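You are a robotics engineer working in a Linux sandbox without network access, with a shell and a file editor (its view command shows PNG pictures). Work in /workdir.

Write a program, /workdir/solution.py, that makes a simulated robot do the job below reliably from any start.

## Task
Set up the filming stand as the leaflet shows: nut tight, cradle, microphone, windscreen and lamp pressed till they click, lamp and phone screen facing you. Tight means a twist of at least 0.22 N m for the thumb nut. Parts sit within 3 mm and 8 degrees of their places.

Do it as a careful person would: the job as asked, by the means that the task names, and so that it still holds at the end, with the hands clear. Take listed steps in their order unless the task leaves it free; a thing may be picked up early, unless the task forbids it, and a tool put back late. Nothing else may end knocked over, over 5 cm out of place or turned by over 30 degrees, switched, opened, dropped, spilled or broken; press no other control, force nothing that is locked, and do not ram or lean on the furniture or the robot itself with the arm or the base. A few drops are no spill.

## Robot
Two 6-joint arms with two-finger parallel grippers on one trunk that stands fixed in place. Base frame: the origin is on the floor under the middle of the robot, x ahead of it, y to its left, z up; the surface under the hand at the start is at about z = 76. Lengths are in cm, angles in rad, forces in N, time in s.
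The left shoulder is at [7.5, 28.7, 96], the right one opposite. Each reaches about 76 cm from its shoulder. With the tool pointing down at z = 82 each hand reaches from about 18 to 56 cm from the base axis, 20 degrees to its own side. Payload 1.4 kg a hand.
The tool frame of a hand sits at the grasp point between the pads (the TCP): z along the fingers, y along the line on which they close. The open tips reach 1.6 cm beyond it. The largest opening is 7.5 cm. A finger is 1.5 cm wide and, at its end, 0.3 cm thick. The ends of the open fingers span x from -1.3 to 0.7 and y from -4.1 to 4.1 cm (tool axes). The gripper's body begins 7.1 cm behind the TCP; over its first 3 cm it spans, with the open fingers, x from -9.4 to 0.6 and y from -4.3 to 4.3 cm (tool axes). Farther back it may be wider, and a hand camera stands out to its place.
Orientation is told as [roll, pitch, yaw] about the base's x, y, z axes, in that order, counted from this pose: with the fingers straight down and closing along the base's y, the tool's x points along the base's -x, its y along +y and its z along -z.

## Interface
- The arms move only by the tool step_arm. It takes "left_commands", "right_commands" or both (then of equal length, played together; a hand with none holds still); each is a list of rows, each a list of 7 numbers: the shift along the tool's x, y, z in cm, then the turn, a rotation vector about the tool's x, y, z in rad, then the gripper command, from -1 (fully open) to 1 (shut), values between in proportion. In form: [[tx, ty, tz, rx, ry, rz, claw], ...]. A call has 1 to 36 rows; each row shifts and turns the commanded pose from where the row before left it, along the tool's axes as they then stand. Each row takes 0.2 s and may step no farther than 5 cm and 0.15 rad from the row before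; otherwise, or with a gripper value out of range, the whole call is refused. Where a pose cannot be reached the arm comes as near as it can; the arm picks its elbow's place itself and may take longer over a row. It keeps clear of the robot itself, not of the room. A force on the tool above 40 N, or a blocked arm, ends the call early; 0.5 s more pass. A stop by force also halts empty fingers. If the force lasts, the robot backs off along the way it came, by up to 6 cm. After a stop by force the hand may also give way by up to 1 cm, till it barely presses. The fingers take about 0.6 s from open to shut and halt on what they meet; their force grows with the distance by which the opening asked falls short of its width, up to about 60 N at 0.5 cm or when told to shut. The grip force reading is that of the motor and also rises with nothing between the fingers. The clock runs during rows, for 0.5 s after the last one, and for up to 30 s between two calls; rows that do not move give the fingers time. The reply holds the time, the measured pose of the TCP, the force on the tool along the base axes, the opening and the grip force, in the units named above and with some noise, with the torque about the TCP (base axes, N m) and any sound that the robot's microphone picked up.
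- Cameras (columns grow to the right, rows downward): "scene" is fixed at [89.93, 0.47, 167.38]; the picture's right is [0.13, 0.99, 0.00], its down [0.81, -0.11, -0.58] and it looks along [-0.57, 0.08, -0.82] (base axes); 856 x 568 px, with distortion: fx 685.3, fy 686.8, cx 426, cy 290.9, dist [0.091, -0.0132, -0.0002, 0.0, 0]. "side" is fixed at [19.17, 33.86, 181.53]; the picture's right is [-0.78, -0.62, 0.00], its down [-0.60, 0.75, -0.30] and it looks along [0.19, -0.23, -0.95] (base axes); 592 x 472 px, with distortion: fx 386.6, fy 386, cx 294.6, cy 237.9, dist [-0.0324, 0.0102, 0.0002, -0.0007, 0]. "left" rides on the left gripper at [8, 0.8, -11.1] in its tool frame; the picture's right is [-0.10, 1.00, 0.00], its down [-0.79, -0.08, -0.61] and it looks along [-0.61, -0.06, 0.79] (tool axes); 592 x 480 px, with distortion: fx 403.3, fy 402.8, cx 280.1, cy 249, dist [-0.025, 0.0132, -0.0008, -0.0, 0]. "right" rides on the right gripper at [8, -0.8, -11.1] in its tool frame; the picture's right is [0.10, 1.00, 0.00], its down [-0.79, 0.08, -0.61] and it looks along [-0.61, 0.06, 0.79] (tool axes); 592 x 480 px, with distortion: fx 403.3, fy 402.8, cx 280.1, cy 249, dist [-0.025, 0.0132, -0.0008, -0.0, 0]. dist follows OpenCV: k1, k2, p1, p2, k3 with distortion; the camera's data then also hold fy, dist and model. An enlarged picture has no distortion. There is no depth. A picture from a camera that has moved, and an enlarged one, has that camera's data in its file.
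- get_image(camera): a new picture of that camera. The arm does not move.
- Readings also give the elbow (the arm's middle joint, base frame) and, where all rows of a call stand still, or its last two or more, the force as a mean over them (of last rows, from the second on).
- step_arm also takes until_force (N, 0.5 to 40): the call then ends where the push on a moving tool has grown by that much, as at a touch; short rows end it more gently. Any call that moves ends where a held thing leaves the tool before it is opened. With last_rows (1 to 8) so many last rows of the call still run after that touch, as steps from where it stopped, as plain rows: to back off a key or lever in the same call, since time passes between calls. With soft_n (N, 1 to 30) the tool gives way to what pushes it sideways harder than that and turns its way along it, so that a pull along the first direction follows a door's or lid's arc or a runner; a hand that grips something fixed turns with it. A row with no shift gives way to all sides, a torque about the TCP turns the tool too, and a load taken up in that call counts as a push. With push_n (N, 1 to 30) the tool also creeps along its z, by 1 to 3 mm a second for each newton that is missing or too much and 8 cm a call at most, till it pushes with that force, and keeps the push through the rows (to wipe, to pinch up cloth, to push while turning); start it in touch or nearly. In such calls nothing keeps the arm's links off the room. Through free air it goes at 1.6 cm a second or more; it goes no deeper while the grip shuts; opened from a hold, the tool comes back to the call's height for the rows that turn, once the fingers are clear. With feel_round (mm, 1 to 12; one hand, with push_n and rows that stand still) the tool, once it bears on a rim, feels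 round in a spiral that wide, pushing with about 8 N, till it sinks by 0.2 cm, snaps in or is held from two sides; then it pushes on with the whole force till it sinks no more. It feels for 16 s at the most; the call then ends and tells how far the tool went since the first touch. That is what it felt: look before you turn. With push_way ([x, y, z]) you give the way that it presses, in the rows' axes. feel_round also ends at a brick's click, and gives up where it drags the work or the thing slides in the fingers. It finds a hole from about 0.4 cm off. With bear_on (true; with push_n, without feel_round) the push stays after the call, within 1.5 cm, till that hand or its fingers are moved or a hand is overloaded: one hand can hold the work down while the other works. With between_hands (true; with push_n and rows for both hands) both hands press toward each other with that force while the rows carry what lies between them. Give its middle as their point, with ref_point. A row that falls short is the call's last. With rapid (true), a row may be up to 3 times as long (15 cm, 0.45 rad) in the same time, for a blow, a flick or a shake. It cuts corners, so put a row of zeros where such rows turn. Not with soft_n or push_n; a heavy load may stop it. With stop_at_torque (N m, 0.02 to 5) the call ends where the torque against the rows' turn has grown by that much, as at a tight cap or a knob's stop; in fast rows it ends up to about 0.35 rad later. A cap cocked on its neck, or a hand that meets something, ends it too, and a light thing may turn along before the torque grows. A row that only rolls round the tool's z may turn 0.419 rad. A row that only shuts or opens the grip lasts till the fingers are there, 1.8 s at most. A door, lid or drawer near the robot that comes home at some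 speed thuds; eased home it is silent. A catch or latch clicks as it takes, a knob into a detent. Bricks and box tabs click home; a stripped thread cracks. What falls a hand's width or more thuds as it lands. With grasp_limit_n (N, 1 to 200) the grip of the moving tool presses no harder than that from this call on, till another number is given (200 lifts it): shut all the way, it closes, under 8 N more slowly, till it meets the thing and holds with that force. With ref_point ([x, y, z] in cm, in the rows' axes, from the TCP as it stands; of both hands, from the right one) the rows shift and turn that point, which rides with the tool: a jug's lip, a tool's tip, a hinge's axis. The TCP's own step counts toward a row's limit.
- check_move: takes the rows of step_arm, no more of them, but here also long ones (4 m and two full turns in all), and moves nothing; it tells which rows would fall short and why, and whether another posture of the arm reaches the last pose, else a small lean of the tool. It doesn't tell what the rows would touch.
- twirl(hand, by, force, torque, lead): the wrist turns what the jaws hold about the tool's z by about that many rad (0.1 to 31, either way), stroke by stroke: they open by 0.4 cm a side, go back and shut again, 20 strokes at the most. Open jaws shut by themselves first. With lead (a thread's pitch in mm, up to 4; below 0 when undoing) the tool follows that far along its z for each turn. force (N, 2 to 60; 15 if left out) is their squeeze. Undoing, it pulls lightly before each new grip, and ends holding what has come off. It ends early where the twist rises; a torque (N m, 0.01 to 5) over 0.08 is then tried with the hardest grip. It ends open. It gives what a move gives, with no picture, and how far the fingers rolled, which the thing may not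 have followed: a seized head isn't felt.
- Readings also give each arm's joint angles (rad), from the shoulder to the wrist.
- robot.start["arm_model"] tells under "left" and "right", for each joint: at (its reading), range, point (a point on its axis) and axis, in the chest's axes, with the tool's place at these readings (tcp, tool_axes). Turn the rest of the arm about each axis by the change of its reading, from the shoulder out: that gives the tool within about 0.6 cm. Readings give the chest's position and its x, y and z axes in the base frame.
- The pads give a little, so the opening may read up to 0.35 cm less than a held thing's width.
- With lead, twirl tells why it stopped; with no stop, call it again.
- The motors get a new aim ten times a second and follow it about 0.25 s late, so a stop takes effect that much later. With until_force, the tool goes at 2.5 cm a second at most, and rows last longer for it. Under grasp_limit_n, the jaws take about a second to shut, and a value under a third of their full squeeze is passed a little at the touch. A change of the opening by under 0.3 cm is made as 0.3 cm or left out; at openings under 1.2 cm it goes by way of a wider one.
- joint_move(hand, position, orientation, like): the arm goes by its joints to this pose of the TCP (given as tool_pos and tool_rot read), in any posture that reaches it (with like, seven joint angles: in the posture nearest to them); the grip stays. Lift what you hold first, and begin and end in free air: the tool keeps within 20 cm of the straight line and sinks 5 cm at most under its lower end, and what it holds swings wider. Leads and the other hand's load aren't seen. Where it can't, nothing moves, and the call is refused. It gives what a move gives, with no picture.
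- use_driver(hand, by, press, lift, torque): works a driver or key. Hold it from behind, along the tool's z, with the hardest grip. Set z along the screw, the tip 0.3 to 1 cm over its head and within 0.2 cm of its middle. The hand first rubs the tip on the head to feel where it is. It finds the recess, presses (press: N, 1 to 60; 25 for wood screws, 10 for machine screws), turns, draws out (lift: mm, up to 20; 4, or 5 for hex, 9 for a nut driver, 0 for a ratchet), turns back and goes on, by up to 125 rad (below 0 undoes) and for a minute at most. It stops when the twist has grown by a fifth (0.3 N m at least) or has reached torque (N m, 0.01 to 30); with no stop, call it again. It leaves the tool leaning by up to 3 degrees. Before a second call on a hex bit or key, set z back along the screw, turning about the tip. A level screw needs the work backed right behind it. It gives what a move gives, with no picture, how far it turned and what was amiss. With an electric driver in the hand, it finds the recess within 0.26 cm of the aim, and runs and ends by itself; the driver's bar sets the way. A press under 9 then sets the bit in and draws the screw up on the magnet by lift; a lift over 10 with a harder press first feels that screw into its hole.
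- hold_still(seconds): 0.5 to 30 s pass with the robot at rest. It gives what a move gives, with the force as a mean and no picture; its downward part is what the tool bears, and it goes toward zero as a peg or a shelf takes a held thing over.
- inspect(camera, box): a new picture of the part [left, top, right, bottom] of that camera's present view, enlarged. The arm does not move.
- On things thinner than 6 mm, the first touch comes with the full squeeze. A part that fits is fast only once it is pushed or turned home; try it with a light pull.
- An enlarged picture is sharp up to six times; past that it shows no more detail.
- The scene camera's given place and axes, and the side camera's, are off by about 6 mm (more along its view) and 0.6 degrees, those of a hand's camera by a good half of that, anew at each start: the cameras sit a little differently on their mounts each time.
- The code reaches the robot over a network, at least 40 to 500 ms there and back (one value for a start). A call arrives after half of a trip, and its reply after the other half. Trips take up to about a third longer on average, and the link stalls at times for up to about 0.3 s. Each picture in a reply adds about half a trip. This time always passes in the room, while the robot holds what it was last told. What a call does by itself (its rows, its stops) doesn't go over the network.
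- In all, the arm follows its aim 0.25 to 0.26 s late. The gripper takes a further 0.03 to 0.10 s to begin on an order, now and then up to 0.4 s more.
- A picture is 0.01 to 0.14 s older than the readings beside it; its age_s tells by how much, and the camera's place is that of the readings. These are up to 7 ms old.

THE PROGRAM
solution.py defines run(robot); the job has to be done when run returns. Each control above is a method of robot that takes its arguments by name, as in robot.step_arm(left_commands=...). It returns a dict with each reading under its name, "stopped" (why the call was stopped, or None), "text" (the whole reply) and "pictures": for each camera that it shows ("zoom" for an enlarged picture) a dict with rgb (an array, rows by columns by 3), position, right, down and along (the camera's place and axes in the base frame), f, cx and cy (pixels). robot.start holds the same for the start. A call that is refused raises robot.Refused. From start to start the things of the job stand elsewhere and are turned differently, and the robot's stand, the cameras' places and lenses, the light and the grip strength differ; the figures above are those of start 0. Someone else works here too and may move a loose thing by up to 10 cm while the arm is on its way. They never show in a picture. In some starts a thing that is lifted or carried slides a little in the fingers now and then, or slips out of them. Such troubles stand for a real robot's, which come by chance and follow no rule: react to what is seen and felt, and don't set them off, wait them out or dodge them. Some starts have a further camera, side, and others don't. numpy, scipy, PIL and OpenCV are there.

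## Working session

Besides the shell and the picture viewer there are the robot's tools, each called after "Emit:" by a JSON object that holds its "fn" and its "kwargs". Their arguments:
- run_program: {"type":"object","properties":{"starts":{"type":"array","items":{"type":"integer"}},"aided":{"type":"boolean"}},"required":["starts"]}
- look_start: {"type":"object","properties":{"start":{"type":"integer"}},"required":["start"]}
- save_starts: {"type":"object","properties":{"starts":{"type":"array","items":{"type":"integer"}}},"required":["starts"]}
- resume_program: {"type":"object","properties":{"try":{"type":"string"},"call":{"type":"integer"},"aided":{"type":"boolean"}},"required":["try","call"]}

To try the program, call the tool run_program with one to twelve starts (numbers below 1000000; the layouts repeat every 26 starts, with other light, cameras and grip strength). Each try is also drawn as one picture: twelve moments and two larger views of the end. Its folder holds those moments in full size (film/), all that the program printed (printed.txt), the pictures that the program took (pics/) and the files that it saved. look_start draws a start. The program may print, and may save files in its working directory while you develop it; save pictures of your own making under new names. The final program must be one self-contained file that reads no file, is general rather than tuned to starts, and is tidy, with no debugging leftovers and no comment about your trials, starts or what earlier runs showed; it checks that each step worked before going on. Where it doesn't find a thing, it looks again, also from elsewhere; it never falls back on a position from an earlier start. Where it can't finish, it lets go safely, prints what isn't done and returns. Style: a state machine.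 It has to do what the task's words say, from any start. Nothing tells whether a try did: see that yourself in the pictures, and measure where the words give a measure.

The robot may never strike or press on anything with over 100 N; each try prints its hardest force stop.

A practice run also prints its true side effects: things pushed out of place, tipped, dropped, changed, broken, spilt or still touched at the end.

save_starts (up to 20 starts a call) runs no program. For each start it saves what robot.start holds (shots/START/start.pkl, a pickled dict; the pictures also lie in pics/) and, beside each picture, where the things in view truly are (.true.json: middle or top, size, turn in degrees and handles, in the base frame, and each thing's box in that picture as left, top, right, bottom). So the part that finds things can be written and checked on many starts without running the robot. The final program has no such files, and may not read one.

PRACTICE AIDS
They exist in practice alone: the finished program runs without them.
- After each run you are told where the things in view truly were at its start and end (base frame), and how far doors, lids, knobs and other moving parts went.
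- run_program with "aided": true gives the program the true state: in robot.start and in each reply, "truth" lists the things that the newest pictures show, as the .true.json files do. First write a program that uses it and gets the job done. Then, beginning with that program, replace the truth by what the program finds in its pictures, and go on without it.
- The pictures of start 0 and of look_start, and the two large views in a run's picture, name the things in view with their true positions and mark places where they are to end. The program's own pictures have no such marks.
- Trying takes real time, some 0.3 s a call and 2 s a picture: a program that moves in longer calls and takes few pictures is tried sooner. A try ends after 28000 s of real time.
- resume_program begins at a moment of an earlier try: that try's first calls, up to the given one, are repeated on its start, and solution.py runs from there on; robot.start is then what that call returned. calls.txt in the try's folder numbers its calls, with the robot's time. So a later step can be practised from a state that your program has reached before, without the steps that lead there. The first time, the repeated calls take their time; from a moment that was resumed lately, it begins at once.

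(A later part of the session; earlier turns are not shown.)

```bash
cd /workdir && awk '/nut tighten/{p=1} /nut square/{exit} p' runs/056_start147/log.txt | cut -c1-150 | sed -e 's/ clock .*//' -e 's/ sd .*//' | grep -v "grip left 0.0 9" | tail -n 48; echo; awk '/cradle release/{p=1} p' runs/056_start141/log.txt | grep -E "see (cradle|phone).*toseat|==.*phone" | cut -c1-200| sed -e 's/ clock .*//' -e 's/ sd .*//'
```

```text
== 313 nut tighten
  317 see nut 0.63 [left:0.67 scene:0.78] toseat [ 0.3 -0.2  0.6]mm [ 0.1 -0.1 -6. ]
  319 settle False in 2 err [-1.6  0.  -4.8] 0.6deg margin 0.74
  320 see nut 0.72 [left:0.78] toseat [ 0.2 -0.1  0.5]mm [ 0.   0.  -5.8]
  322 settle False in 2 err [ 0.2 -0.9 -2.5] 0.2deg margin 0.69
  323 see nut 0.73 [left:0.80] toseat [ 0.1 -0.1  0.5]mm [-0.2  0.2 -6.1]
  326 settle False in 3 err [ 1.9 -0.6  4.5] 1.2deg margin 0.69
  328 settle True in 2 err [-0.5 -0.   0. ] 0.8deg margin 0.70
  329 grip left 0.0 45 -> 3.31 40.7
    330 push rows 2 F [-2.6  1.1  0. ] M [-0.09 -0.02  0.07] w 3.31 off [ 0.1 -0.1  0.5]
    331 push rows 2 F [ 3.3  0.4 -1.1] M [-0.18  0.1   0.07] w 3.31 off [ 0.1 -0.1  0.5]
    332 push rows 2 F [ 5.  -1.2 -3.2] M [-0.2   0.21  0.08] w 3.31 off [ 0.1 -0.1  0.5]
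    333 push rows 2 F [-2.7  2.4 -0.1] M [-0.2   0.11  0.06] w 3.31 off [ 0.1 -0.1  0.5]
    334 push rows 2 F [-0.4  1.7 -0.4] M [-0.22  0.24  0.12] w 3.31 off [ 0.1 -0.1  0.5]
    335 push rows 2 F [-1.9  2.1 -0.3] M [-0.21  0.12  0.05] w 3.31 off [ 0.1 -0.1  0.5]
    336 push rows 2 F [-2.1  3.3  0.7] M [-0.3   0.19  0.07] w 3.31 off [ 0.1 -0.1  0.5]
    337 push rows 2 F [-1.   0.7 -0.2] M [-0.16  0.31  0.03] w 3.31 off [ 0.1 -0.1  0.5]
    338 push rows 2 F [-2.7  2.2  0.2] M [-0.17  0.11  0.05] w 3.31 off [ 0.1 -0.1  0.5]
    339 push rows 2 F [-2.6  0.6 -0.5] M [-0.16  0.19  0.1 ] w 3.31 off [ 0.1 -0.1  0.5]
    340 push rows 2 F [ 0.8  1.2 -1.2] M [-0.11  0.13  0.05] w 3.31 off [ 0.1 -0.1  0.5]
    341 push rows 2 F [-2.4  2.6  0.2] M [-0.14  0.26  0.04] w 3.31 off [ 0.1 -0.1  0.5]
    342 push rows 2 F [-2.7  1.6 -0.7] M [-0.12  0.2   0.04] w 3.31 off [ 0.1 -0.1  0.5]
    343 push rows 2 F [-2.3  1.1 -2.5] M [-0.05  0.43  0.04] w 3.31 off [ 0.1 -0.1  0.5]
    344 push rows 2 F [-3.2  2.2 -0.7] M [-0.13 -0.06  0.04] w 3.31 off [ 0.1 -0.1  0.5]
    345 push rows 2 F [-3.3  0.8 -1.3] M [-0.09  0.01  0.03] w 3.31 off [ 0.1 -0.1  0.5]
    346 push rows 2 F [-2.3  0.7 -1.3] M [-0.11  0.3   0.07] w 3.31 off [ 0.1 -0.1  0.5]
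    347 push rows 2 F [-2.2  1.7  0. ] M [-0.11  0.08  0.01] w 3.31 off [ 0.1 -0.1  0.5]
    348 push rows 2 F [-3.   2.  -1.3] M [-0.09  0.08  0.08] w 3.31 off [ 0.1 -0.1  0.5]
    349 push rows 1 F [-1.5 -0.9 -1.9] M [ 0.04 -0.18 -0.02] w 3.31 off [ 0.1 -0.1  0.5]
   >> 353 stopped in row 22 (left hand): the held thing left the tool; the commanded pose is now the measured one
  !! SETBACK stopped in row 22 (left hand): the held thing left the tool; the commanded pose is now the measured one
== 355 nut recover
== 357 nut plan
== 357 nut tighten
  361 see nut 0.60 [left:0.67 scene:0.77] toseat [ 0.2 -0.2  0.2]mm [ 0.3  0.2 -6.5]
  363 settle True in 2 err [-0.1 -0.3 -0.5] 0.4deg margin 0.74
  364 see nut 0.73 [left:0.79] toseat [ 0.1 -0.1  0. ]mm [ 0.1  0.3 -6.6]
  366 settle True in 2 err [ 0.7  0.  -1.6] 0.2deg margin 0.69
  367 see nut 0.71 [left:0.80] toseat [-0.  -0.1  0.1]mm [-0.2  0.4 -6.9]
  368 settle True in 1 err [ 0.5 -0.1 -0.9] 0.8deg margin 0.69
  368 settle True in 0 err [ 0.7 -0.1 -0.9] 0.7deg margin 0.69
  369 grip left 0.0 45 -> 3.36 41.6
    370 push rows 2 F [-0.2  0.1 -0.4] M [-0.06 -0.01  0.31] w 3.36 off [-0.  -0.1  0.1]
    371 push rows 2 F [-0.5  0.4 -0.2] M [-0.02 -0.02  0.39] w 3.36 off [-0.  -0.1  0.1]
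    372 push rows 2 F [ 1.1 -1.   0.2] M [-0.08 -0.01  0.49] w 3.36 off [-0.  -0.1  0.1]
    373 push rows 1 F [-1.6  0.4 -1.6] M [ 0.06 -0.14  0.12] w 3.36 off [-0.  -0.1  0.1]
== 373 nut release
  377 see nut 0.62 [left:0.67 scene:0.78] toseat [ 0.1 -0.1  0. ]mm [0.2 0.2 0.2]

  468 see cradle 0.84 v164 [left:0.63 scene:0.68] toseat [-0.2 -0.4  0.2]mm [-0.  -1.3 -1.4]
== 468 microphone plan
== 468 microphone pick
== 483 microphone plan
== 483 microphone seat
== 500 microphone press
== 507 microphone release
== 548 phone plan
== 548 phone pick
== 566 phone plan
== 566 phone hand_over
== 588 phone plan
== 588 phone seat
  596 see phone 0.77 vinf [left:0.00 scene:0.61 right:0.84] inhand [ 0.7 -0.1  0.3]mm [-0.3 -0.2  0.2] toseat [-1.9 -3.9 56.1]mm [-0.3 -0.3 -1.3]
  602 see phone 0.70 vinf [left:0.53 scene:0.60 right:0.77] inhand [ 0.1 -0.1  0.2]mm [-0.  -0.   0.6] toseat [ 1.7  1.7 25.7]mm [-0.1 -0.7  1.4]
  607 see phone 0.82 vinf [left:0.49] inhand [ 0.3 -0.1  0.3]mm [-0.1 -0.  -0.2] toseat [ 2.2 -1.   1.3]mm [-0.2 -0.2  0.2]
== 607 phone release
  611 see phone 0.74 vinf [left:0.34] toseat [0.  0.3 0.7]mm [-0.1 -2.   0.3]
```

```bash
cd /workdir && cp -r src src_bak14 && ls && wc -l src/* && cat build.sh mk.sh
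```

```text
__pycache__
armdata.pkl
bench.py
build.sh
cad.json
cad0.py
cadfit.py
camfix.pkl
cases.txt
clicks.py
dev.py
ed.py
exp.py
finger.npy
lagfit.py
lags.py
lg.sh
mk.sh
mont.py
off.py
old
par.sh
pb.sh
pic.py
pics
refit.py
runs
shots
solution.py
src
src_bak10
src_bak11
src_bak12
src_bak13
src_bak14
src_bak5
src_bak6
src_bak7
src_bak8
src_bak9
start0
t1.py
t10.py
t11.py
t12.py
t13.py
t14.py
t15.py
t16.py
t17.py
t18.py
t19.py
t2.py
t20.py
t21.py
t22.py
t23.py
t24.py
t25.py
t26.py
t27.py
t28.py
t29.py
t3.py
t30.py
t31.py
t32.py
t33.py
t34.py
t35.py
t36.py
t37.py
t38.py
t39.py
t4.py
t40.py
t41.py
t42.py
t43.py
t44.py
t5.py
t6.py
t7.py
t8.py
t9.py
tools.py
v
   195 src/arm.py
   108 src/belief.py
   119 src/grasp.py
    46 src/hand.py
    22 src/head.py
   610 src/job.py
   149 src/kin.py
    90 src/parts.py
   315 src/plan.py
   206 src/search.py
   173 src/shape.py
   263 src/vision.py
   190 src/world.py
  2486 total
#!/bin/bash
# build.sh [extra files] -> solution.py
cd /workdir; F=""; for f in head kin shape parts hand grasp belief vision arm world plan search job; do [ -f src/$f.py ] && F="$F src/$f.py"; done; cat $F "$@" > solution.py; python3 -m py_compile solution.py
#!/bin/bash
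# mk.sh "python cfg statements" [extra files]
cd /workdir; echo "$1" > v/cfg.py; shift; ./build.sh dev.py v/cfg.py "$@"
```

```bash
cd /workdir && sed -n 1,520p src/job.py
```

```text
# ---------------------------------------------------------------- the job

STILL = (0.02, 0.4)  # doubts (cm, degrees) of any part, then of a resting one and of a held one, ever wider
RESTING = [([0.25, 0.25, 0.04], [1, 1, 4]), ([0.9, 0.9, 0.2], [6, 6, 14]), (0.6, [20, 20, 10])]
HELD = [(0.12, 2.5), (0.45, 10), (0.8, [10, 30, 10])]
PITCH, TIGHT = 0.175, 0.38  # the nut's thread, and the twist (N m, with the wrist's friction) at which it is left
DRAG = 0.55  # degrees by which the nut's last twist takes the bar along
LOOKOUTS = [(20, 36, 101, -12, 15), (26, 12, 99, -15, 5), (30, 42, 101, 5, 5)]  # place, heading and lean of the left hand


def wiggle(width=0.35):
    """Small shifts and turns that wind out from a pose and back."""
    phase = np.linspace(0, math.pi, 1 + int(58 * width))[1:]
    swell, angle = np.sin(phase), 14.3 * width * phase
    return pose(width * np.c_[swell * np.cos(angle), swell * np.sin(angle), 0 * swell]) @ turn(Z, 2.5 * swell * np.sin(1.4 * angle))


def is_near(T, planned):
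    return length(T[:3, 3] - planned[:3, 3]) < 0.8 and angle_between(T, planned) < 6


def aside(step):
    """The step that puts a part out of the way instead: into its holder, or else on a free place of the board."""
    return step._replace(on='board', seat=HOLDERS.get(step.part), turns=1, entry=step.lift - 1.0, snug=0.0, fasten=None)


class Job:
    """The state machine: each state does its work, checks it and returns the next state."""

    def __init__(self, robot):
        self.world = World(robot)
        self.todo, self.abandoned, self.grasps = list(STEPS), [], {}
        self.checks, self.fresh_starts, self.squarings = 3, 6, 2  # how many of each are left
        self.shaded = []  # the steps whose parts have to make way before the bar goes on
        self.fastened, self.shunned = set(), {step.part: [] for step in STEPS}
        self.begin_step()

    def run(self, state):
        while state:
            try:
                state = state()
            except (Setback, self.world.robot.Refused) as trouble:
                print(f'{self.step.part if self.todo else "at the end"}: {trouble}')
                self.setbacks += 1
                state = self.recover if self.setbacks < 12 and self.todo else self.finish if self.setbacks < 15 else None
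        left = [step.part for step in self.todo + self.abandoned if step.on != 'board']
        print('Not done: ' + ', '.join(left) if left else 'The stand is set up.')

    def begin_step(self):
        self.move, self.picked_at, self.setbacks, self.plans, self.surprises = None, [], 0, 0, 0
        for arm in self.world.arms.values():
            arm.clicked = False

    def next_step(self):
        self.todo.pop(0)
        self.begin_step()
        return self.plan if self.todo else self.finish if self.abandoned else self.check

    @property
    def step(self):
        return self.todo[0]

    @property
    def thing(self):
        return self.world.things[self.step.part]

    def bearer(self, step):
        return self.world.things.get(step.on, self.world.board)

    def seats(self, step):
        """The poses in which a part is home, its face toward the robot."""
        if step.seat is None:
            return resting_places(self.world, self.world.things[step.part])
        seat = self.bearer(step).T @ step.seat
        return seat @ turn(Z, 180 * (seat[0, 0] < 0) + np.arange(step.turns) * 360 / step.turns)

    def above(self, height, like=None):
        """The pose this far over the seat that is turned most like the part."""
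        seats = self.seats(self.step)
        return seats[angle_between(seats, self.thing.T if like is None else like).argmin()] @ pose(height * Z)

    def offset(self):
        return apply(inv(self.above(0)), self.thing.position)

    def is_in(self, height, least=0.2):
        """Whether the part stands on its seat's axis, no higher than this; the deeper the seat, the more may it seem off."""
        step, (x, y, z) = self.step, self.offset()
        within, tilt = max(least, min((step.entry - step.snug) / 2, 0.5)), angle_between(self.above(0), self.thing.T)
        return math.hypot(x, y) < within and -0.5 < z < height + within and tilt < step.sway + 180 / step.turns * (step.turns > 2)

    def has_clicked(self):
        """Whether the part was heard to click while it was at its seat."""
        return self.step.fasten == 'press' and any(arm.clicked for arm in self.world.arms.values()) and length(self.offset()) < 3

    def is_laid_in(self):
        """Whether a part that needs no fastening is down in its seat."""
        return not self.step.fasten and self.step.seat is not None and self.is_in(0.1, 0.25)

    def is_done(self):
        """Whether the part has been left in its place, and upright; one that was fastened cannot be just a little off."""
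        thing = self.thing
        if self.world.holder(thing):
            return False
        if self.step.fasten:
            return thing in self.fastened and length(self.offset()) < 3
        return self.is_laid_in() and thing.shape.middle[2] * length((thing.T - self.above(0))[:3, 2]) < max(0.26, 0.08 * self.setbacks)

    # -------- moves that several states share

    def go(self, arm, T):
        goal = arm.joints_for(T)
        if arm.sweep(goal - arm.q) > 0.5:
            arm.travel(free_way(self.world, arm, goal))

    def park(self, arm, place=LOOKOUTS[0]):
        x, y, z, heading, lean = place
        T = tool_pose([x, y * arm.sign, z], heading * arm.sign, lean)
        if length(arm.hand.position - T[:3, 3]) > 4:
            self.go(arm, T)

    def watch(self, arm):
        """Has the free hand look at the part's seat from the side."""
        arm.grip(OPEN)
        self.go(arm, lookout(self.world, arm, apply(self.above(self.step.entry), lathe([(1.8, -1), (1.8, 1)], 8).reshape(-1, 3))))
        self.world.look([arm.side], without=self.thing)

    def vantage(self, arm, T, load=None):
        """The pose near a given one from which the hand has the most room to come or go."""
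        poses = np.array([raised(backed(T, 0 if load else back), up) for back, up in ((2, 2), (0, 3), (3, 0), (1, 1), (0, 1.5), (0, 0))])
        q = arm.joints_for(poses)
        room = arm.room(q, arm.width, self.world.obstacles([load]), 2.0)
        return poses[np.argmax(room - np.arange(len(poses)) * 0.15 - 20 * np.maximum(0.06 - arm.chain.margin(q), 0))]

    def sight(self, arm, doubts, others=0, at_seat=False):
        """Measures the part anew, with this hand's camera and so many others."""
        world, thing = self.world, self.thing
        point, holder = thing.position if at_seat else apply(thing.T, thing.shape.middle), world.holder(thing)
        views = world.look([arm.side] + world.watchers(thing, point, arm.side)[:others], point, 5.5, thing)
        quality, turned = world.measure(thing, views, doubts, holder.hand.T if holder else None)
        if turned:
            raise Setback('it lies the other way round')
        if quality < 0.35 and others < 3:
            self.sight(arm, doubts + (HELD if holder else RESTING)[1:], 3, at_seat)
        elif quality < 0.35 and world.shown(thing, views) > 0.3:
            if not holder:
                world.distrust(thing)
            raise Setback('it does not show where it was')

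    def reach_for(self, arm, grasp):
        """Brings the open fingers round the part; tells whether it lay as it was thought to."""
        thing = self.thing
        doubts = HELD if self.world.holder(thing) else RESTING[:1] if thing.name in HOLDERS and not self.setbacks else RESTING
        planned, narrow = thing.T @ grasp.T, grasp.width + PLAY > OPEN
        within = 0.07 / np.maximum(np.abs(planned[:3, 1]), 0.35) if narrow else 0.2
        arm.grip(grasp.width + PLAY)
        self.go(arm, self.vantage(arm, backed(planned, grasp.depth)))
        self.sight(arm, doubts, 1)
        for back in (grasp.depth - 0.7, 0):
            target = thing.T @ grasp.T
            if not is_near(target, planned):
                self.surprises += 1
                if self.surprises % 3 == 0:
                    raise Setback('the looks do not agree on where it is')
                self.back_off(arm, 1.0)
                return False
            if narrow and not back:
                arm.settle(backed(target, grasp.depth - 1.0), within=within, degrees=2)
            arm.settle(backed(target, back), within=0.2, degrees=2, tries=2)
            if not back and length(arm.hand.position - (thing.T @ grasp.T)[:3, 3]) > 1.0:
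                raise Setback('the fingers are held up')
            self.sight(arm, [STILL, doubts[0]], min(self.surprises, 2))
        arm.settle(thing.T @ grasp.T, within=0.15, degrees=2, tries=3)
        return True

    def hold(self, arm, grasp):
        """Shuts the fingers on the part, checks that they have it and takes its weight."""
        thing, giver = self.thing, self.world.holder(self.thing)
        arm.grip(0, self.step.squeeze)
        if not max(grasp.width - 1.5, 0.3) < arm.width < grasp.width + 0.35:
            raise Setback('the fingers missed it')
        thing.put(arm.hand, thing.T).loosen(*HELD[0], arm.hand.T)
        if giver:
            giver.take_weight(0, apply(thing.T, thing.shape.middle))
        arm.take_weight(self.step.weight, apply(thing.T, thing.shape.middle))

    def draw(self, arm, least):
        """Lifts the held part clear of where it was, and wiggles it if it sticks."""
        world, thing, start, lifts = self.world, self.thing, self.thing.T, least + np.linspace(0, 1.5, 6)
        q = arm.joints_for(raised(arm.hand.T, lifts))
        room = arm.room(q, arm.width, world.obstacles([thing]), 1.5, thing)
        lift = lifts[np.argmax(room + 0.02 * lifts - 20 * np.maximum(0.06 - arm.chain.margin(q), 0))]
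        for force in (0, 0, 2, 4, 0):
            if force:
                self.bear(arm, -force, raised(start, thing.position[2] - start[2, 3]) @ wiggle())
            arm.follow(arm.line(raised(start, lift) @ inv(thing.value), 0.4))
            if thing.position[2] - start[2, 3] > lift - 0.9:
                return
        raise Setback('it is stuck')

    def let_go(self, arm, grasp, parent, play=PLAY):
        """Lets the part rest, opens the fingers and backs away."""
        arm.take_weight(0, apply(self.thing.T, self.thing.shape.middle))
        self.thing.put(parent, self.thing.T)
        arm.grip(grasp.width + play)
        self.back_off(arm, grasp.depth)

    def back_off(self, arm, depth):
        out = backed(arm.hand.T, depth)
        path = np.vstack([arm.line(out, 0.8), arm.joints_for(self.vantage(arm, out))])
        free = (arm.chain.margin(path) > 0.02) & (arm.room(path, arm.width, [self.world.trunk], 1.0) > -0.2)
        arm.follow(path[np.r_[True, np.logical_and.accumulate(free[1:])]])

    def escape(self, arm):
        """Takes an empty hand out of a tight place, on the straight way that leaves it the most room."""
        back = -arm.hand.T[:3, 2]
        ways = unit([back, back + Z, Z, Z + X, 0 * Z])
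        paths = arm.joints_for(pose(ways[:, None] * np.linspace(0.7, 3.5, 5)[:, None]) @ arm.hand.T)
        room = np.array([arm.room(q, arm.width, self.world.obstacles(), 2.5) - 5 * (arm.chain.margin(q) < 0.02) for q in paths])
        arm.follow(paths[np.argmax(room.min(1) + room.mean(1) / 2 + ways @ back)])

    def draw_clear(self, arm):
        """Makes sure that the held part is free of all else."""
        thing, lifts = self.thing, np.arange(0, 8, 0.5)
        lift = lifts[np.argmax(clearance([(thing.shape, raised(thing.T, lifts), 0.0)], self.world.obstacles([thing]), 1.0) > 0.2)]
        if lift:
            self.draw(arm, lift + 1)

    def carry(self, arm, T):
        """Takes the held part to a pose, or to somewhat above it."""
        self.draw_clear(arm)
        self.park(arm.partner)
        self.go(arm, self.vantage(arm, T @ inv(self.thing.value), self.thing))

    def steer(self, arm, T, **limits):
        """Brings the held part to a pose nearby."""
        start = arm.hand.T
        if length(T[:2, 3] - self.thing.position[:2]) > 4 or angle_between(T, self.thing.T) > 25:
            raise Setback('it has shifted in the fingers')
        arm.settle(T @ inv(self.thing.value), self.thing.position, **limits)
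        if length(T[:3, 3] - self.thing.position) > 1.5:
            arm.follow(arm.line(start, 0.7), 0)
            raise Setback('something is in its way')

    def bear(self, arm, force, poses):
        """Presses the held part down while it is led through these poses."""
        arm.follow(arm.joints_for(poses @ inv(self.thing.value)), arm.winding(-force * Z, self.thing.position))

    def sink(self, arm, floor, width):
        """Lowers the held part toward a height over its seat, and wiggles it where it sticks."""
        for _ in range(8):
            aim = max(self.offset()[2] - 1.5, floor - 0.2)
            arm.follow(arm.line(self.above(aim) @ inv(self.thing.value), 0.25), 0)
            stuck = self.offset()[2]
            if stuck > aim + 0.35 or aim < floor:
                for force in (2.0, 4.0):
                    if self.offset()[2] > max(floor + 0.08, stuck - 0.3):
                        self.bear(arm, force, self.above(self.offset()[2]) @ wiggle(width))
                if self.offset()[2] > stuck - 0.3 or self.offset()[2] < floor + 0.15:
                    break
        if arm.load.any():
            self.bear(arm, 0.5, np.array([self.above(self.offset()[2])] * 2))

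    def snug(self, arm, room):
        """Twists the nut with a firm grip, by so many degrees at most; tells whether it bore the twist that makes it tight."""
        arm.grip(0, 45)
        axis, gripped, twists, turned = pose(self.thing.position), arm.hand.T, [0.0], 0.0
        while len(twists) < 20 and turned > -room and np.mean(twists[-2:]) < TIGHT:
            wound = arm.winding(np.zeros(3), axis[:3, 3], -min(25 + 8 * len(twists), 52) * Z)
            arm.follow(arm.joints_for(axis @ turn(Z, turned - np.array([0.6, 1.2])) @ inv(axis) @ gripped), wound)
            turned = math.degrees(rotvec(arm.hand.T[:3, :3] @ gripped[:3, :3].T)[2])
            twists.append(arm.torque[2])
        arm.follow([arm.q], 0)
        return np.mean(twists[-2:]) >= TIGHT

    def skew(self, cameras):
        """Measures by how many degrees the bar is turned against the foot."""
        bar, foot = self.world.things['bar'], self.world.things['foot']
        bar.loosen(0.02, [0.1, 0.1, 0.7], bar.T)
        self.world.look(cameras, bar.position, 14.0)
        return math.degrees((inv(foot.T) @ bar.T)[1, 0])

    def mount(self, step, degrees):
        """Takes a part to be home, but for its play."""
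        thing, seats = self.world.things[step.part], self.seats(step)
        seat = seats[angle_between(seats, thing.T).argmin()]
        thing.put(self.bearer(step), seat).loosen(0.03, degrees, seat)

    def unsettle(self):
        """Allows for a touch having shifted whatever bears the seat."""
        for bearer in self.bearer(self.step).line()[:-1]:
            bearer.loosen([0.05, 0.05, 0], [0, 0, 0.4])

    # -------- states

    def survey(self):
        world = self.world
        pictures = world.robot.start['pictures']
        views = [View(pictures[name], world.lenses[name].camera) for name in world.fixed + list(HANDS)]
        if not world.find_board(views):
            raise Setback('the board is not in sight')
        for arm, view in zip(world.arms.values(), views[-2:]):
            world.learn(view, arm.fingers)
        for arm in world.arms.values():
            self.park(arm)
        Search(world, [world.things[name] for name in LOOSE]).run()
        shadow = cKDTree(bar_shadow(world))
        gaps = {thing.name: shadow.query(apply(thing.T, thing.shape.cloud)[:, :2])[0].min() for thing in world.known()}
        self.shaded = [step for step in STEPS[2:6] if gaps.get(step.part, NEVER) < 2.5]
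        return self.plan

    def plan(self):
        world, step, thing = self.world, self.step, self.thing
        self.plans += 1
        if self.plans > 40:
            return self.finish
        if thing in world.missing:
            return self.search
        if self.is_done():
            return self.next_step()
        self.fastened.discard(thing)
        if step.fasten == 'tighten' and self.is_in(step.snug) and not world.holder(thing):
            return self.tighten
        if step is STEPS[1] and self.shaded:
            self.todo.insert(0, aside(self.shaded.pop()))
            return self.plan
        if thing.name not in self.grasps:
            self.grasps[thing.name] = usable_grasps(thing, world.arms['left'])
        seats = raised(self.seats(step), step.snug * (step.fasten == 'tighten'))
        for slack in (0, 0.3, 0.6) if world.holder(thing) or self.setbacks % 5 < 4 else [0]:
            grasps = [grasp._replace(slack=grasp.slack + slack) for grasp in self.grasps[thing.name]]
            self.move = Route(world, step, grasps, seats, self.shunned[step.part]).solve()
            if self.move and not world.holder(thing):
                return self.pick
            if self.move:
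                return self.hand_over if self.move.aloft else self.set_down if self.move.onward or step.seat is None else self.seat
        if world.holder(thing):
            raise Setback('no hold takes it to its place')
        return self.next_step() if step.seat is None else self.make_room

    def make_room(self):
        """For a part that no hold can take: looks for it anew, then shoves it, or takes the loose bar from over the nut."""
        world, step, thing = self.world, self.step, self.thing
        if (world.distrusted[thing] or self.setbacks > 3) and length(self.offset()) > 4:
            self.move = roomiest_shove(world, thing)
            if step.fasten == 'tighten' and self.offset()[2] < -2 and self.fresh_starts and (self.setbacks > 5 or not self.move):
                self.fresh_starts -= 1
                self.todo[1:1] = [aside(STEPS[1]), aside(step), STEPS[1], step]
                return self.next_step()
            if self.move:
                return self.shove
        world.distrust(thing)
        raise Setback('no hold can take it')

    def search(self):
        world, thing = self.world, self.thing
        trail, hints = [*self.picked_at, thing.T], [self.above(0), self.above(self.step.snug)]
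        for place in np.roll(LOOKOUTS, -len(world.distrusted[thing]), 0):
            for arm in world.arms.values():
                self.park(arm, place)
                arm.grip(OPEN)
            world.adopt(world.trials(world.board, world.known(), [world.take('scene')], [(0, 0), ([2, 2, 0], [0, 0, 3])]))
            Search(world, [thing], trail, hints).run()
            if thing not in world.missing:
                return self.plan
        self.setbacks += 3
        raise Setback('it is not in sight')

    def shove(self):
        (arm, touch), thing = self.move.hold, self.thing
        planned, shift = thing.T @ touch.T, self.move.goal @ inv(thing.T)
        self.park(arm.partner)
        arm.grip(0, 20)
        self.go(arm, backed(planned, 3.0))
        self.sight(arm, RESTING, 1)
        if is_near(thing.T @ touch.T, planned):
            arm.settle(thing.T @ touch.T, within=0.15, degrees=3, tries=2)
            arm.follow(arm.line(shift @ thing.T @ touch.T, 0.3), 0)
            arm.follow(arm.line(backed(arm.hand.T, 3.0)))
        self.world.missing.add(thing)
        self.setbacks += 1
        return self.plan

    def pick(self):
        arm, grasp = self.move.hold
        self.park(arm.partner)
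        if not self.reach_for(arm, grasp):
            return self.plan
        self.picked_at = [self.thing.T]
        self.hold(arm, grasp)
        if self.step.fasten == 'press' and self.is_in(self.step.snug):
            return self.press
        if self.is_laid_in():
            return self.straighten
        self.draw(arm, self.step.lift)
        self.sight(arm, HELD, 1)
        return self.plan

    def hand_over(self):
        (giver, given), (taker, taken) = self.move.hold, self.move.onward.hold
        self.draw_clear(giver)
        self.park(taker)
        self.go(giver, self.move.goal @ inv(self.thing.value))
        if not self.reach_for(taker, taken):
            return self.plan
        self.hold(taker, taken)
        giver.grip(given.width + PLAY)
        self.back_off(giver, given.depth)
        self.sight(taker, HELD, 1)
        return self.plan

    def set_down(self):
        (arm, grasp), goal = self.move.hold, self.move.goal
        self.carry(arm, raised(goal, 1.5))
        self.sight(arm, HELD)
        self.steer(arm, raised(goal, 0.6), within=0.2, tries=2)
        arm.follow(arm.line(raised(goal, -0.1) @ inv(self.thing.value), 0.25), 0)
        self.let_go(arm, grasp, self.world.board)
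        self.world.rest(self.thing, goal)
        self.sight(arm, RESTING)
        return self.plan if self.move.onward else self.next_step()

    def seat(self):
        step, arm, height = self.step, self.move.hold.arm, self.step.entry
        self.unsettle()
        self.carry(arm, self.above(height + 1.0, self.move.goal))
        blind = not arm.lens.shows(self.above(0)[None, :3, 3])[0]
        for attempt in range(5):
            if attempt == (0 if blind or self.setbacks else 1):
                self.watch(arm.partner)
            if not attempt:
                self.sight(arm, HELD, 1 + blind, True)
            self.steer(arm, self.above(height + 0.3), tries=3)
            self.sight(arm, [STILL, *HELD], 2, True)
            self.steer(arm, self.above(height + 0.25), tries=2)
            if length(self.offset()[:2]) < 0.4:
                self.sink(arm, step.snug, 0.35 if attempt < 3 else 0.6)
                if self.offset()[2] > step.snug + 0.2:
                    self.unsettle()
                self.sight(arm, [(0.05, 1.0), *HELD[1:]], 2, True)
            if self.is_in(step.snug + (0 if step.fasten else 0.05 * attempt)) or self.has_clicked():
                return getattr(self, step.fasten or 'release')
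            height = min(self.offset()[2], step.entry)
            if length(self.offset()[:2]) > 0.45:
                height = step.entry
                arm.follow(arm.line(raised(arm.hand.T, max(height + 0.7 - self.offset()[2], 0.3)), 0.4))
        raise Setback('it does not go into its place')

    def straighten(self):
        arm = self.move.hold.arm
        self.sight(arm, HELD, 1, True)
        self.steer(arm, self.above(0.1), degrees=0.8)
        return self.release

    def press(self):
        thing, arm, force = self.thing, self.move.hold.arm, 3
        home, newton = arm.joints_for(raised(arm.hand.T, -self.offset()[2])), arm.winding(-Z, thing.position)
        most = min(FIRM, arm.MOST_WOUND / np.abs(newton).max())
        while not arm.clicked and force < most:
            force = min(force + 3, most)
            arm.follow([home] * 3, np.outer(force - np.arange(3)[::-1], newton))
        arm.follow([home] * 6, np.outer(np.linspace(force, 1, 7)[1:], newton))
        if not arm.clicked:
            self.sight(arm, HELD, 1, True)
            raise Setback('it did not click')
        return self.release

    def tighten(self):
        """Runs the nut down with a grip so light that the fingers slip once it bears on the bar."""
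        world, nut, bar, foot = self.world, self.thing, self.world.things['bar'], self.world.things['foot']
        if world.holder(nut):
            self.let_go(*self.move.hold, foot)
        hold, angles = widest_stroke(world, nut)
        (arm, grasp), turns = hold, turn(Z, np.linspace(angles[0], angles[-1], 2 + int(np.ptp(angles) / 7)))
        self.move, middle = Move(hold, nut.T, False, None), len(turns) // 2
        stroke = lambda: pose(nut.position) @ turns @ grasp.T
        self.park(arm.partner)
        nut.put(foot, pose(nut.position) @ turns[middle])
        if not self.reach_for(arm, grasp):
            raise Setback('it is not on its thread')
        lead = PITCH * np.ptp(angles) / 360

        def swing_back(to, height):
            """Turns the open hand back, raised so that no fingertip catches the bar."""
            poses = stroke()[to:max(angle_between(stroke(), arm.hand.T).argmin(), to) + 1][::-1]
            arm.follow(arm.joints_for(np.array([*raised(poses, 0.45), raised(poses[-1], height)])))

        twist = 0.0
        for count in range(int(1.6 / lead)):
            if count and (count % 5 == 0 or self.offset()[2] < 0.12):
                bar.loosen(0.03, [3, 0.5, 1], foot.T @ STEPS[1].seat)
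                self.sight(arm, [([0.03, 0.03, 0.15], 0.5)], 1)
            if self.offset()[2] < (0.15 if twist > 0.16 or count % 5 == 0 else 0.03):
                arm.settle(stroke()[middle], within=0.15, degrees=2, tries=3)
                if self.snug(arm, np.ptp(angles) / 2):
                    self.mount(STEPS[1], [0.3, 0.3, 1.5])
                    return self.release
                arm.grip(grasp.width + 1.1)
            swing_back(0, 0.0)
            arm.grip(0, 9)
            arm.follow(arm.joints_for(raised(stroke(), -0.1)), 0)
            twist = arm.torque[2]
            nut.put(foot, raised(nut.T, -min(lead, max(self.offset()[2], 0))))
            arm.grip(grasp.width + 1.1)
            swing_back(middle, 0.45)
        raise Setback('it does not run down its thread')

    def release(self):
        (arm, grasp), step = self.move.hold, self.step
        self.let_go(arm, grasp, self.bearer(step), 0.8)
        if self.has_clicked() or step.fasten == 'tighten':
            self.fastened.add(self.thing)
        self.unsettle()
        self.mount(step, [0.5, 0.5, 2] if step.fasten else [step.sway / 2, 2, 2])
        self.sight(arm, [(0.05, 0.5)] + [(0.5, 10)] * (self.thing not in self.fastened), 1, True)
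        if not self.is_done():
            raise Setback('it did not stay in its place')
        return self.square if step.fasten == 'tighten' else self.next_step()
```

```bash
cd /workdir && sed -n 520,620p src/job.py; cat src/head.py; cat dev.py
```

```text
    def square(self):
        """Turns the bar within the play of its key till it runs along the foot; the nut is then tightened anew."""
        world, bar = self.world, self.world.things['bar']
        for arm in world.arms.values():
            self.park(arm)
        if not self.squarings or abs(self.skew(world.lenses)) < 0.6:
            return self.next_step()
        self.squarings -= 1
        arm, grasp = end_hold(world, bar)
        arm.grip(grasp.width + PLAY)
        self.go(arm, backed(bar.T @ grasp.T, grasp.depth))
        for back in (2.5, 0):
            amiss = DRAG - self.skew([arm.side])
            arm.settle(backed(bar.T @ grasp.T, back), within=0.15, degrees=2, tries=2)
        self.fastened.discard(self.thing)
        arm.grip(0, 15)
        goal = bar.T @ turn(Z, amiss) @ inv(bar.T) @ arm.hand.T
        way, q, force, left = unit(goal[:3, 3] - arm.hand.position), arm.joints_for(goal), 0.5, abs(amiss)
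        while left > 0.15 and force < 10:
            arm.follow([q] * 2, arm.winding(force * way, arm.hand.position))
            left = np.sign(amiss) * (DRAG - self.skew([arm.side]))
            force += np.clip(left, 0.5, 1.5)
        arm.follow([arm.q], 0)
        arm.grip(grasp.width + PLAY)
        self.back_off(arm, grasp.depth)
        return self.tighten

    def check(self):
        """Looks the whole stand over, and takes up again any step that no longer holds."""
        world = self.world
        for arm in world.arms.values():
            self.park(arm)
        self.checks -= 1
        views = world.look(world.lenses, world.things['nut'].position + 3 * Z, 19.0)
        for step in STEPS:
            thing = world.things[step.part]
            if world.measure(thing, views, [(0.05, 1.0), (0.05, 4.0)], thing.T)[0] < 0.3 < world.shown(thing, views):
                world.missing.add(thing)
                self.todo.append(step)
        return self.plan if self.todo and self.checks else None

    def recover(self):
        """Takes stock of what the hands hold, and brings them out of tight places."""
        world, step, thing = self.world, self.step, self.thing
        holder, move = world.holder(thing), self.move
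        if self.has_clicked():
            self.fastened.add(thing)
            if holder and move:
                return self.release
        self.move = None
        if holder:
            holder.grip(0, step.squeeze)
        if holder and holder.width < 0.3:
            world.missing.add(thing.put(world.board, thing.T))
            holder.take_weight(0, holder.hand.position)
        elif move:
            self.shunned[step.part].append(move)
        for arm in world.arms.values():
            with contextlib.suppress(Setback):
                if arm is world.holder(thing):
                    self.sight(arm, HELD, 2)
                elif arm.room(arm.q[None], arm.width, world.obstacles(), 2.5)[0] < 2.5:
                    arm.grip(min(max(arm.width, move.hold.grasp.width if move else 0) + 0.8, OPEN))
                    self.escape(arm)
        if world.holder(thing) and self.setbacks % 3 == 2 and step.on != 'board' and self.fresh_starts:
            self.fresh_starts -= 1
            self.todo.insert(0, aside(step))
        return self.plan

    def finish(self):
        """Gives up what is left: puts away what is held, or at least lowers it, and takes the hands away."""
        world = self.world
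        holder = self.todo and world.holder(self.thing)
        if holder and not self.abandoned:
            self.abandoned, self.todo = self.todo, [aside(self.step)]
            self.begin_step()
            return self.plan
        if holder:
            thing, drops = self.thing, np.arange(0, 40, 0.3)
            room = clearance([(thing.shape, raised(thing.T, -drops), 0.0)], world.obstacles([thing]), 0.3)
            with contextlib.suppress(Setback):
                holder.follow(holder.line(raised(holder.hand.T, -drops[np.argmax(room < 0.3)]), 0.5), 0)
            self.let_go(holder, Grasp(None, holder.width, 0), world.board)
        for arm in world.arms.values():
            self.park(arm)


def run(robot):
    job = Job(robot)
    job.run(job.survey)
"""Sets up the filming stand with two soft arms.

Every thing, camera and arm has a pose in one shared estimate (Belief), which is corrected by fitting the
things' edges to pictures (Fit). Arm drives a hand to a true pose against its joints' friction, Route picks
grasps and ways, and Job is the state machine that works through the leaflet. Lengths are in cm.
"""
import contextlib
import copy
import functools
import itertools
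import math
import re
from collections import namedtuple

import cv2
import numpy as np
from scipy.spatial import ConvexHull, cKDTree
from scipy.spatial.transform import Rotation

HANDS = ('left', 'right')
X, Y, Z = np.eye(3)
TOOL_DOWN = np.diag([-1.0, 1.0, -1.0])


# ================================================================ development only
import os, pickle, time, traceback, sys, glob
np.set_printoptions(precision=2, suppress=True, linewidth=200)
import ctypes, resource
cv2.setNumThreads(1)
    for _n in ('openblas_set_num_threads', 'openblas_set_num_threads64_', 'scipy_openblas_set_num_threads', 'scipy_openblas_set_num_threads64_'):
        try: getattr(ctypes.CDLL(_l), _n)(1)
        except AttributeError: pass
CFG = dict(stop_at=None, resume=None, state=None, overlays=True)
_t0 = time.time(); _log = None
def out(*a):
    global _log
    if _log is None: _log = open('log.txt', 'w')
    print(*a, file=_log, flush=True)
class Spy:
    def __init__(s, robot): s.r = robot; s.start = robot.start; s.Refused = robot.Refused; s.n = 0; s.last = robot.start; s.hist = []
    def __getattr__(s, k):
        f = getattr(s.r, k)
        def call(**kw):
            r = f(**kw); s.n += 1
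            if 'clock' in r: s.last = r
            if k in ('inspect', 'get_image'):
                p = dict(next(iter(r['pictures'].values()))); p['rgb'] = cv2.imencode('.png', p['rgb'])[1]; os.makedirs('raw', exist_ok=True); pickle.dump(p, open(f'raw/{s.n}.pkl', 'wb'))
            for l in r['text'].split('\n') if k not in ('inspect', 'get_image') else ():
                if l.strip() and l.split(':')[0] not in s.start and 'joints allow' not in l and 'mean force' not in l and 'stops so far' not in l or l.startswith('stopped'): out('   >>', s.n, l[:400])
            return r
        return call
def overlay(view, bodies, others, flip):
    im = (255 * (np.clip(view.rgb, 0, 255) / 255) ** 0.7).astype(np.uint8)[:, :, ::-1].copy()
    for b in bodies:
        o = Outline(view, b, others, 5.0)
        if len(o) < 2: continue
        o.place().candidates(4); g, t = o.misfit(1.8)
        for p, tt in zip(o.uv, t):
            u, v = np.round(p).astype(int); im[v:v + 2, u:u + 2] = (0, 255, 0) if tt > .35 else (255, 0, 255)
    return cv2.rotate(im, cv2.ROTATE_180) if flip else im
def rel(A, B):
    E = inv(A) @ B; return f"{(E[:3,3]*10).round(1)}mm {np.degrees(rotvec(E[:3,:3])).round(1)}"
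def hl(T):
    z = T[:3, 2]; return f"{T[:3,3].round(1)} h{np.degrees(np.arctan2(z[1],z[0])):.0f} l{np.degrees(np.arccos(np.clip(-z[2],-1,1))):.0f}"
def snapshot(job):
    W = job.world; F = W.belief.frames
    return dict(values=W.belief.values(), parents=[F.index(f.parent) if f.parent else None for f in F], cov=W.belief.covariance,
                missing=[t.name for t in W.missing], votes={t.name: v for t, v in W.votes.items()}, todo=[s.part + '_' * (s.on == 'board') for s in job.todo], shaded=[s.part for s in job.shaded], fastened=[t.name for t in job.fastened],
                arms={h: {k: v for k, v in vars(a).items() if isinstance(v, (np.ndarray, float, int))} | dict(q=a.q) for h, a in W.arms.items()},
                extra={k: v for k, v in vars(job).items() if isinstance(v, (np.ndarray, float, int, bool, str))})
def restore(job, S):
    W = job.world; F = W.belief.frames
    for f, p in zip(F, S['parents']): f.parent = None if p is None else F[p]
    for h, a in W.arms.items():
        d = dict(S['arms'][h]); a.flange.reading = d.pop('q'); vars(a).update(d)
    W.belief.set(S['values']); W.belief.covariance = S['cov']; W.missing = {W.things[n] for n in S['missing']}
    W.votes.update({W.things[n]: v for n, v in S.get('votes', {}).items()})
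    job.fastened = {W.things[n] for n in S.get('fastened', [])}
    by = {s.part: s for s in STEPS} | {s.part + '_': aside(s) for s in STEPS}; job.shaded = [by[n] for n in S.get('shaded', [])]; job.todo = [by[n] for n in S['todo']]; vars(job).update(S['extra']); job.checks = job.checks or 3
def patch(cls, name, after):
    f = getattr(cls, name)
    def g(self, *a, **k):
        r = f(self, *a, **k); after(self, r, *a, **k); return r
    setattr(cls, name, g)
def _learn(W, q, view, bodies, *a, **k):
    view.q = q
def _measure(W, q, thing, views, *a, **k):
    n = W.robot.n; J = W.job
    s = f"  {n} see {thing.name} {q[0]:.2f}{' TURNED' if q[1] else ''}{' v%.0f' % W.votes[thing] if thing.name in TWINS else ''} [" + ' '.join(f"{v.camera.name}:{getattr(v,'q',0):.2f}" for v in views) + ']'
    h = W.holder(thing)
    if h: s += f" inhand {rel(J.last_held,thing.value) if getattr(J,'last_held',None) is not None else ''}"; J.last_held = thing.value
    else: J.last_held = None
    if J.todo and thing is J.thing:
        base = J.bearer(J.step); S = J.seats(J.step); S = S[np.argmin(angle_between(S, thing.T))]
        if J.step.seat is not None and length(thing.position - S[:3, 3]) < 9 and (h or thing.parent is not W.board):
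            s += f" toseat {rel(S,thing.T)} sd {(W.belief.spread(thing,base,thing.position)*10).round(2)}"
        elif not h and J.move: s += f" togrip {rel(thing.T@J.move.hold.grasp.T,J.move.hold.arm.hand.T)}"
    out(s)
    if CFG['overlays']: dump(W, views, n)
def dump(W, views, n):
    os.makedirs('ov', exist_ok=True)
    for v in views:
        fingers = W.arms[v.camera.name].fingers if v.camera.name in HANDS else []
        cv2.imwrite(f'ov/{n:04d}_{v.camera.name}.jpg', overlay(v, W.known() + fingers, W.solids(), v.camera.name in HANDS), [1, 88])
def _settle(arm, ok, T, point=None, **k):
    local = np.zeros(3) if point is None else apply(inv(arm._from), point)
    out(f"  {arm.robot.n} settle {bool(ok)} in {arm.robot.n-arm._n0} err {((apply(arm.hand.T,local)-apply(T,local))*10).round(1)} {angle_between(T,arm.hand.T):.1f}deg margin {arm.chain.margin(arm.q):.2f}")
_s = Arm.settle
def _settle0(arm, *a, **k):
    arm._n0, arm._from = arm.robot.n, arm.hand.T; return _s(arm, *a, **k)
Arm.settle = _settle0
patch(World, 'learn', _learn); patch(World, 'measure', _measure); patch(Arm, 'settle', _settle)
patch(Arm, 'grip', lambda a, r, w, f=None: out(f"  {a.robot.n} grip {a.side} {w:.1f} {f} -> {a.width} {a.robot.last[a.side+'_grasp_force']}") if f else None)
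def _look(W, views, *a, **k): W.looked = getattr(W, 'looked', [])[-5:] + [(W.robot.n, views)] if W.missing else []
patch(World, 'look', _look)
def _closer(W, r, thing, results): out(f"  closer {thing.name} {[(round(float(s), 2), apply(T, thing.shape.middle).round().tolist()) for s, T in results[:4]]} -> {r[0]:.2f}")
patch(Search, 'look_closer', _closer)
def _found(S, found):
    W = S.world
    out('  find', *[f"{t.name[:3]} {r[0][0]:.2f} {apply(r[0][1], t.shape.middle).round(1)} up{r[0][1][2,:3].round(1)}" for t, r in found.items()])
    for n, views in W.looked: dump(W, views, n)
    W.looked = []
patch(Search, 'run', _found)
def _route(R, m):
    s, T = '  route', R.thing.T
    while m:
        s += f" {m.hold.arm.side[0].upper()}{m.hold.grasp.width:.1f}{m.hold.grasp.T[:3,3].round(1)} {hl(T@m.hold.grasp.T)} > {hl(m.goal@m.hold.grasp.T)}{' ^' if m.aloft else ' _' if m.onward else ''}"; T = m.goal; m = m.onward
    out(s, f'cost {R.cheapest()[1]:.1f}')
patch(Route, 'solve', _route)
patch(Job, 'skew', lambda j, r, c: out(f'  {j.world.robot.n} skew {r:+.2f} {list(c)}'))
_sight = Job.sight
def _sight0(job, arm, *a, **k):
    os.makedirs('sights', exist_ok=True); n = job.world.robot.n; S = snapshot(job); r = _sight(job, arm, *a, **k)
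    pickle.dump((S, n, arm.side, a, k), open(f'sights/{job.world.robot.n}.pkl', 'wb')); return r
Job.sight = _sight0
def _follow(arm, r, path, load=None):
    J = arm.robot.job
    held = [t for t in J.world.things.values() if t.parent is arm.hand]
    if held: arm_c, arm.centre = arm.centre, apply(held[0].value, held[0].shape.middle)
    with open('lags.pkl', 'ab') as f: pickle.dump(dict(n=arm.robot.n, side=arm.side, held=held[0].name if held else None, loaded=load is not None, before=arm._before, q=arm.q, target=np.array(path)[-3:], cmd=arm.chain.inverse(arm.aim), droop=arm.droop(arm.q, arm.centre), lag=arm.lag.copy(), F=arm.force, M=arm.torque), f)
    if held: arm.centre = arm_c
    if load is not None and J.todo:
        out(f"    {arm.robot.n} push rows {len(path)} F {arm.force} M {arm.torque} w {arm.width} off {(J.offset()*10).round(1)}")
_f = Arm.follow
def _follow0(arm, *a, **k):
    arm._before = arm.q; return _f(arm, *a, **k)
Arm.follow = _follow0
patch(Arm, 'follow', _follow)
class Halt(BaseException): pass
def traced(name):
    f = getattr(Job, name)
    def g(job):
        spy = job.world.robot; part = job.todo[0].part if job.todo else '-'
        out(f"== {spy.n} {part} {name} clock {spy.last['clock']:.0f} real {time.time()-_t0:.0f} cpu {time.process_time():.0f} mem {resource.getrusage(0).ru_maxrss//1024}")
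        os.makedirs('ck', exist_ok=True); pickle.dump(snapshot(job), open(f'ck/{spy.n}.pkl', 'wb'))
        if CFG['stop_at'] == (part, name): raise Halt
        try: return f(job)
        except Setback as e: out('  !! SETBACK', e); raise
    setattr(Job, name, g)
def run(robot):
    for name in 'survey plan search shove make_room square straighten pick set_down hand_over seat press tighten release check recover finish give_up clear_way mend'.split():
        if hasattr(Job, name): traced(name)
    spy = Spy(robot)
    try:
        if CFG['resume']:
            folder, n = CFG['resume']; spy.start = pickle.load(open(f'{folder}/start.pkl', 'rb')); spy.n = n
        pickle.dump(spy.start, open('start.pkl', 'wb'))
        job = Job(spy); job.world.job = spy.job = job
        if CFG['resume']:
            restore(job, pickle.load(open(f'{folder}/ck/{n}.pkl', 'rb')))
            if 'clock' not in spy.last: spy.last = dict(clock=0)
            if CFG['state'] not in (None, 'plan') and CFG.get('replan', True): job.plan()
        if 'experiment' in globals(): experiment(job, spy)
        else: job.run(getattr(job, CFG['state'] or ('plan' if CFG['resume'] else 'survey')))
    except Halt: out('halted')
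    except Exception: out(traceback.format_exc())
    out(f"== {spy.n} end clock {spy.last['clock']:.0f} real {time.time()-_t0:.0f} cpu {time.process_time():.0f} mem {resource.getrusage(0).ru_maxrss//1024}")
```

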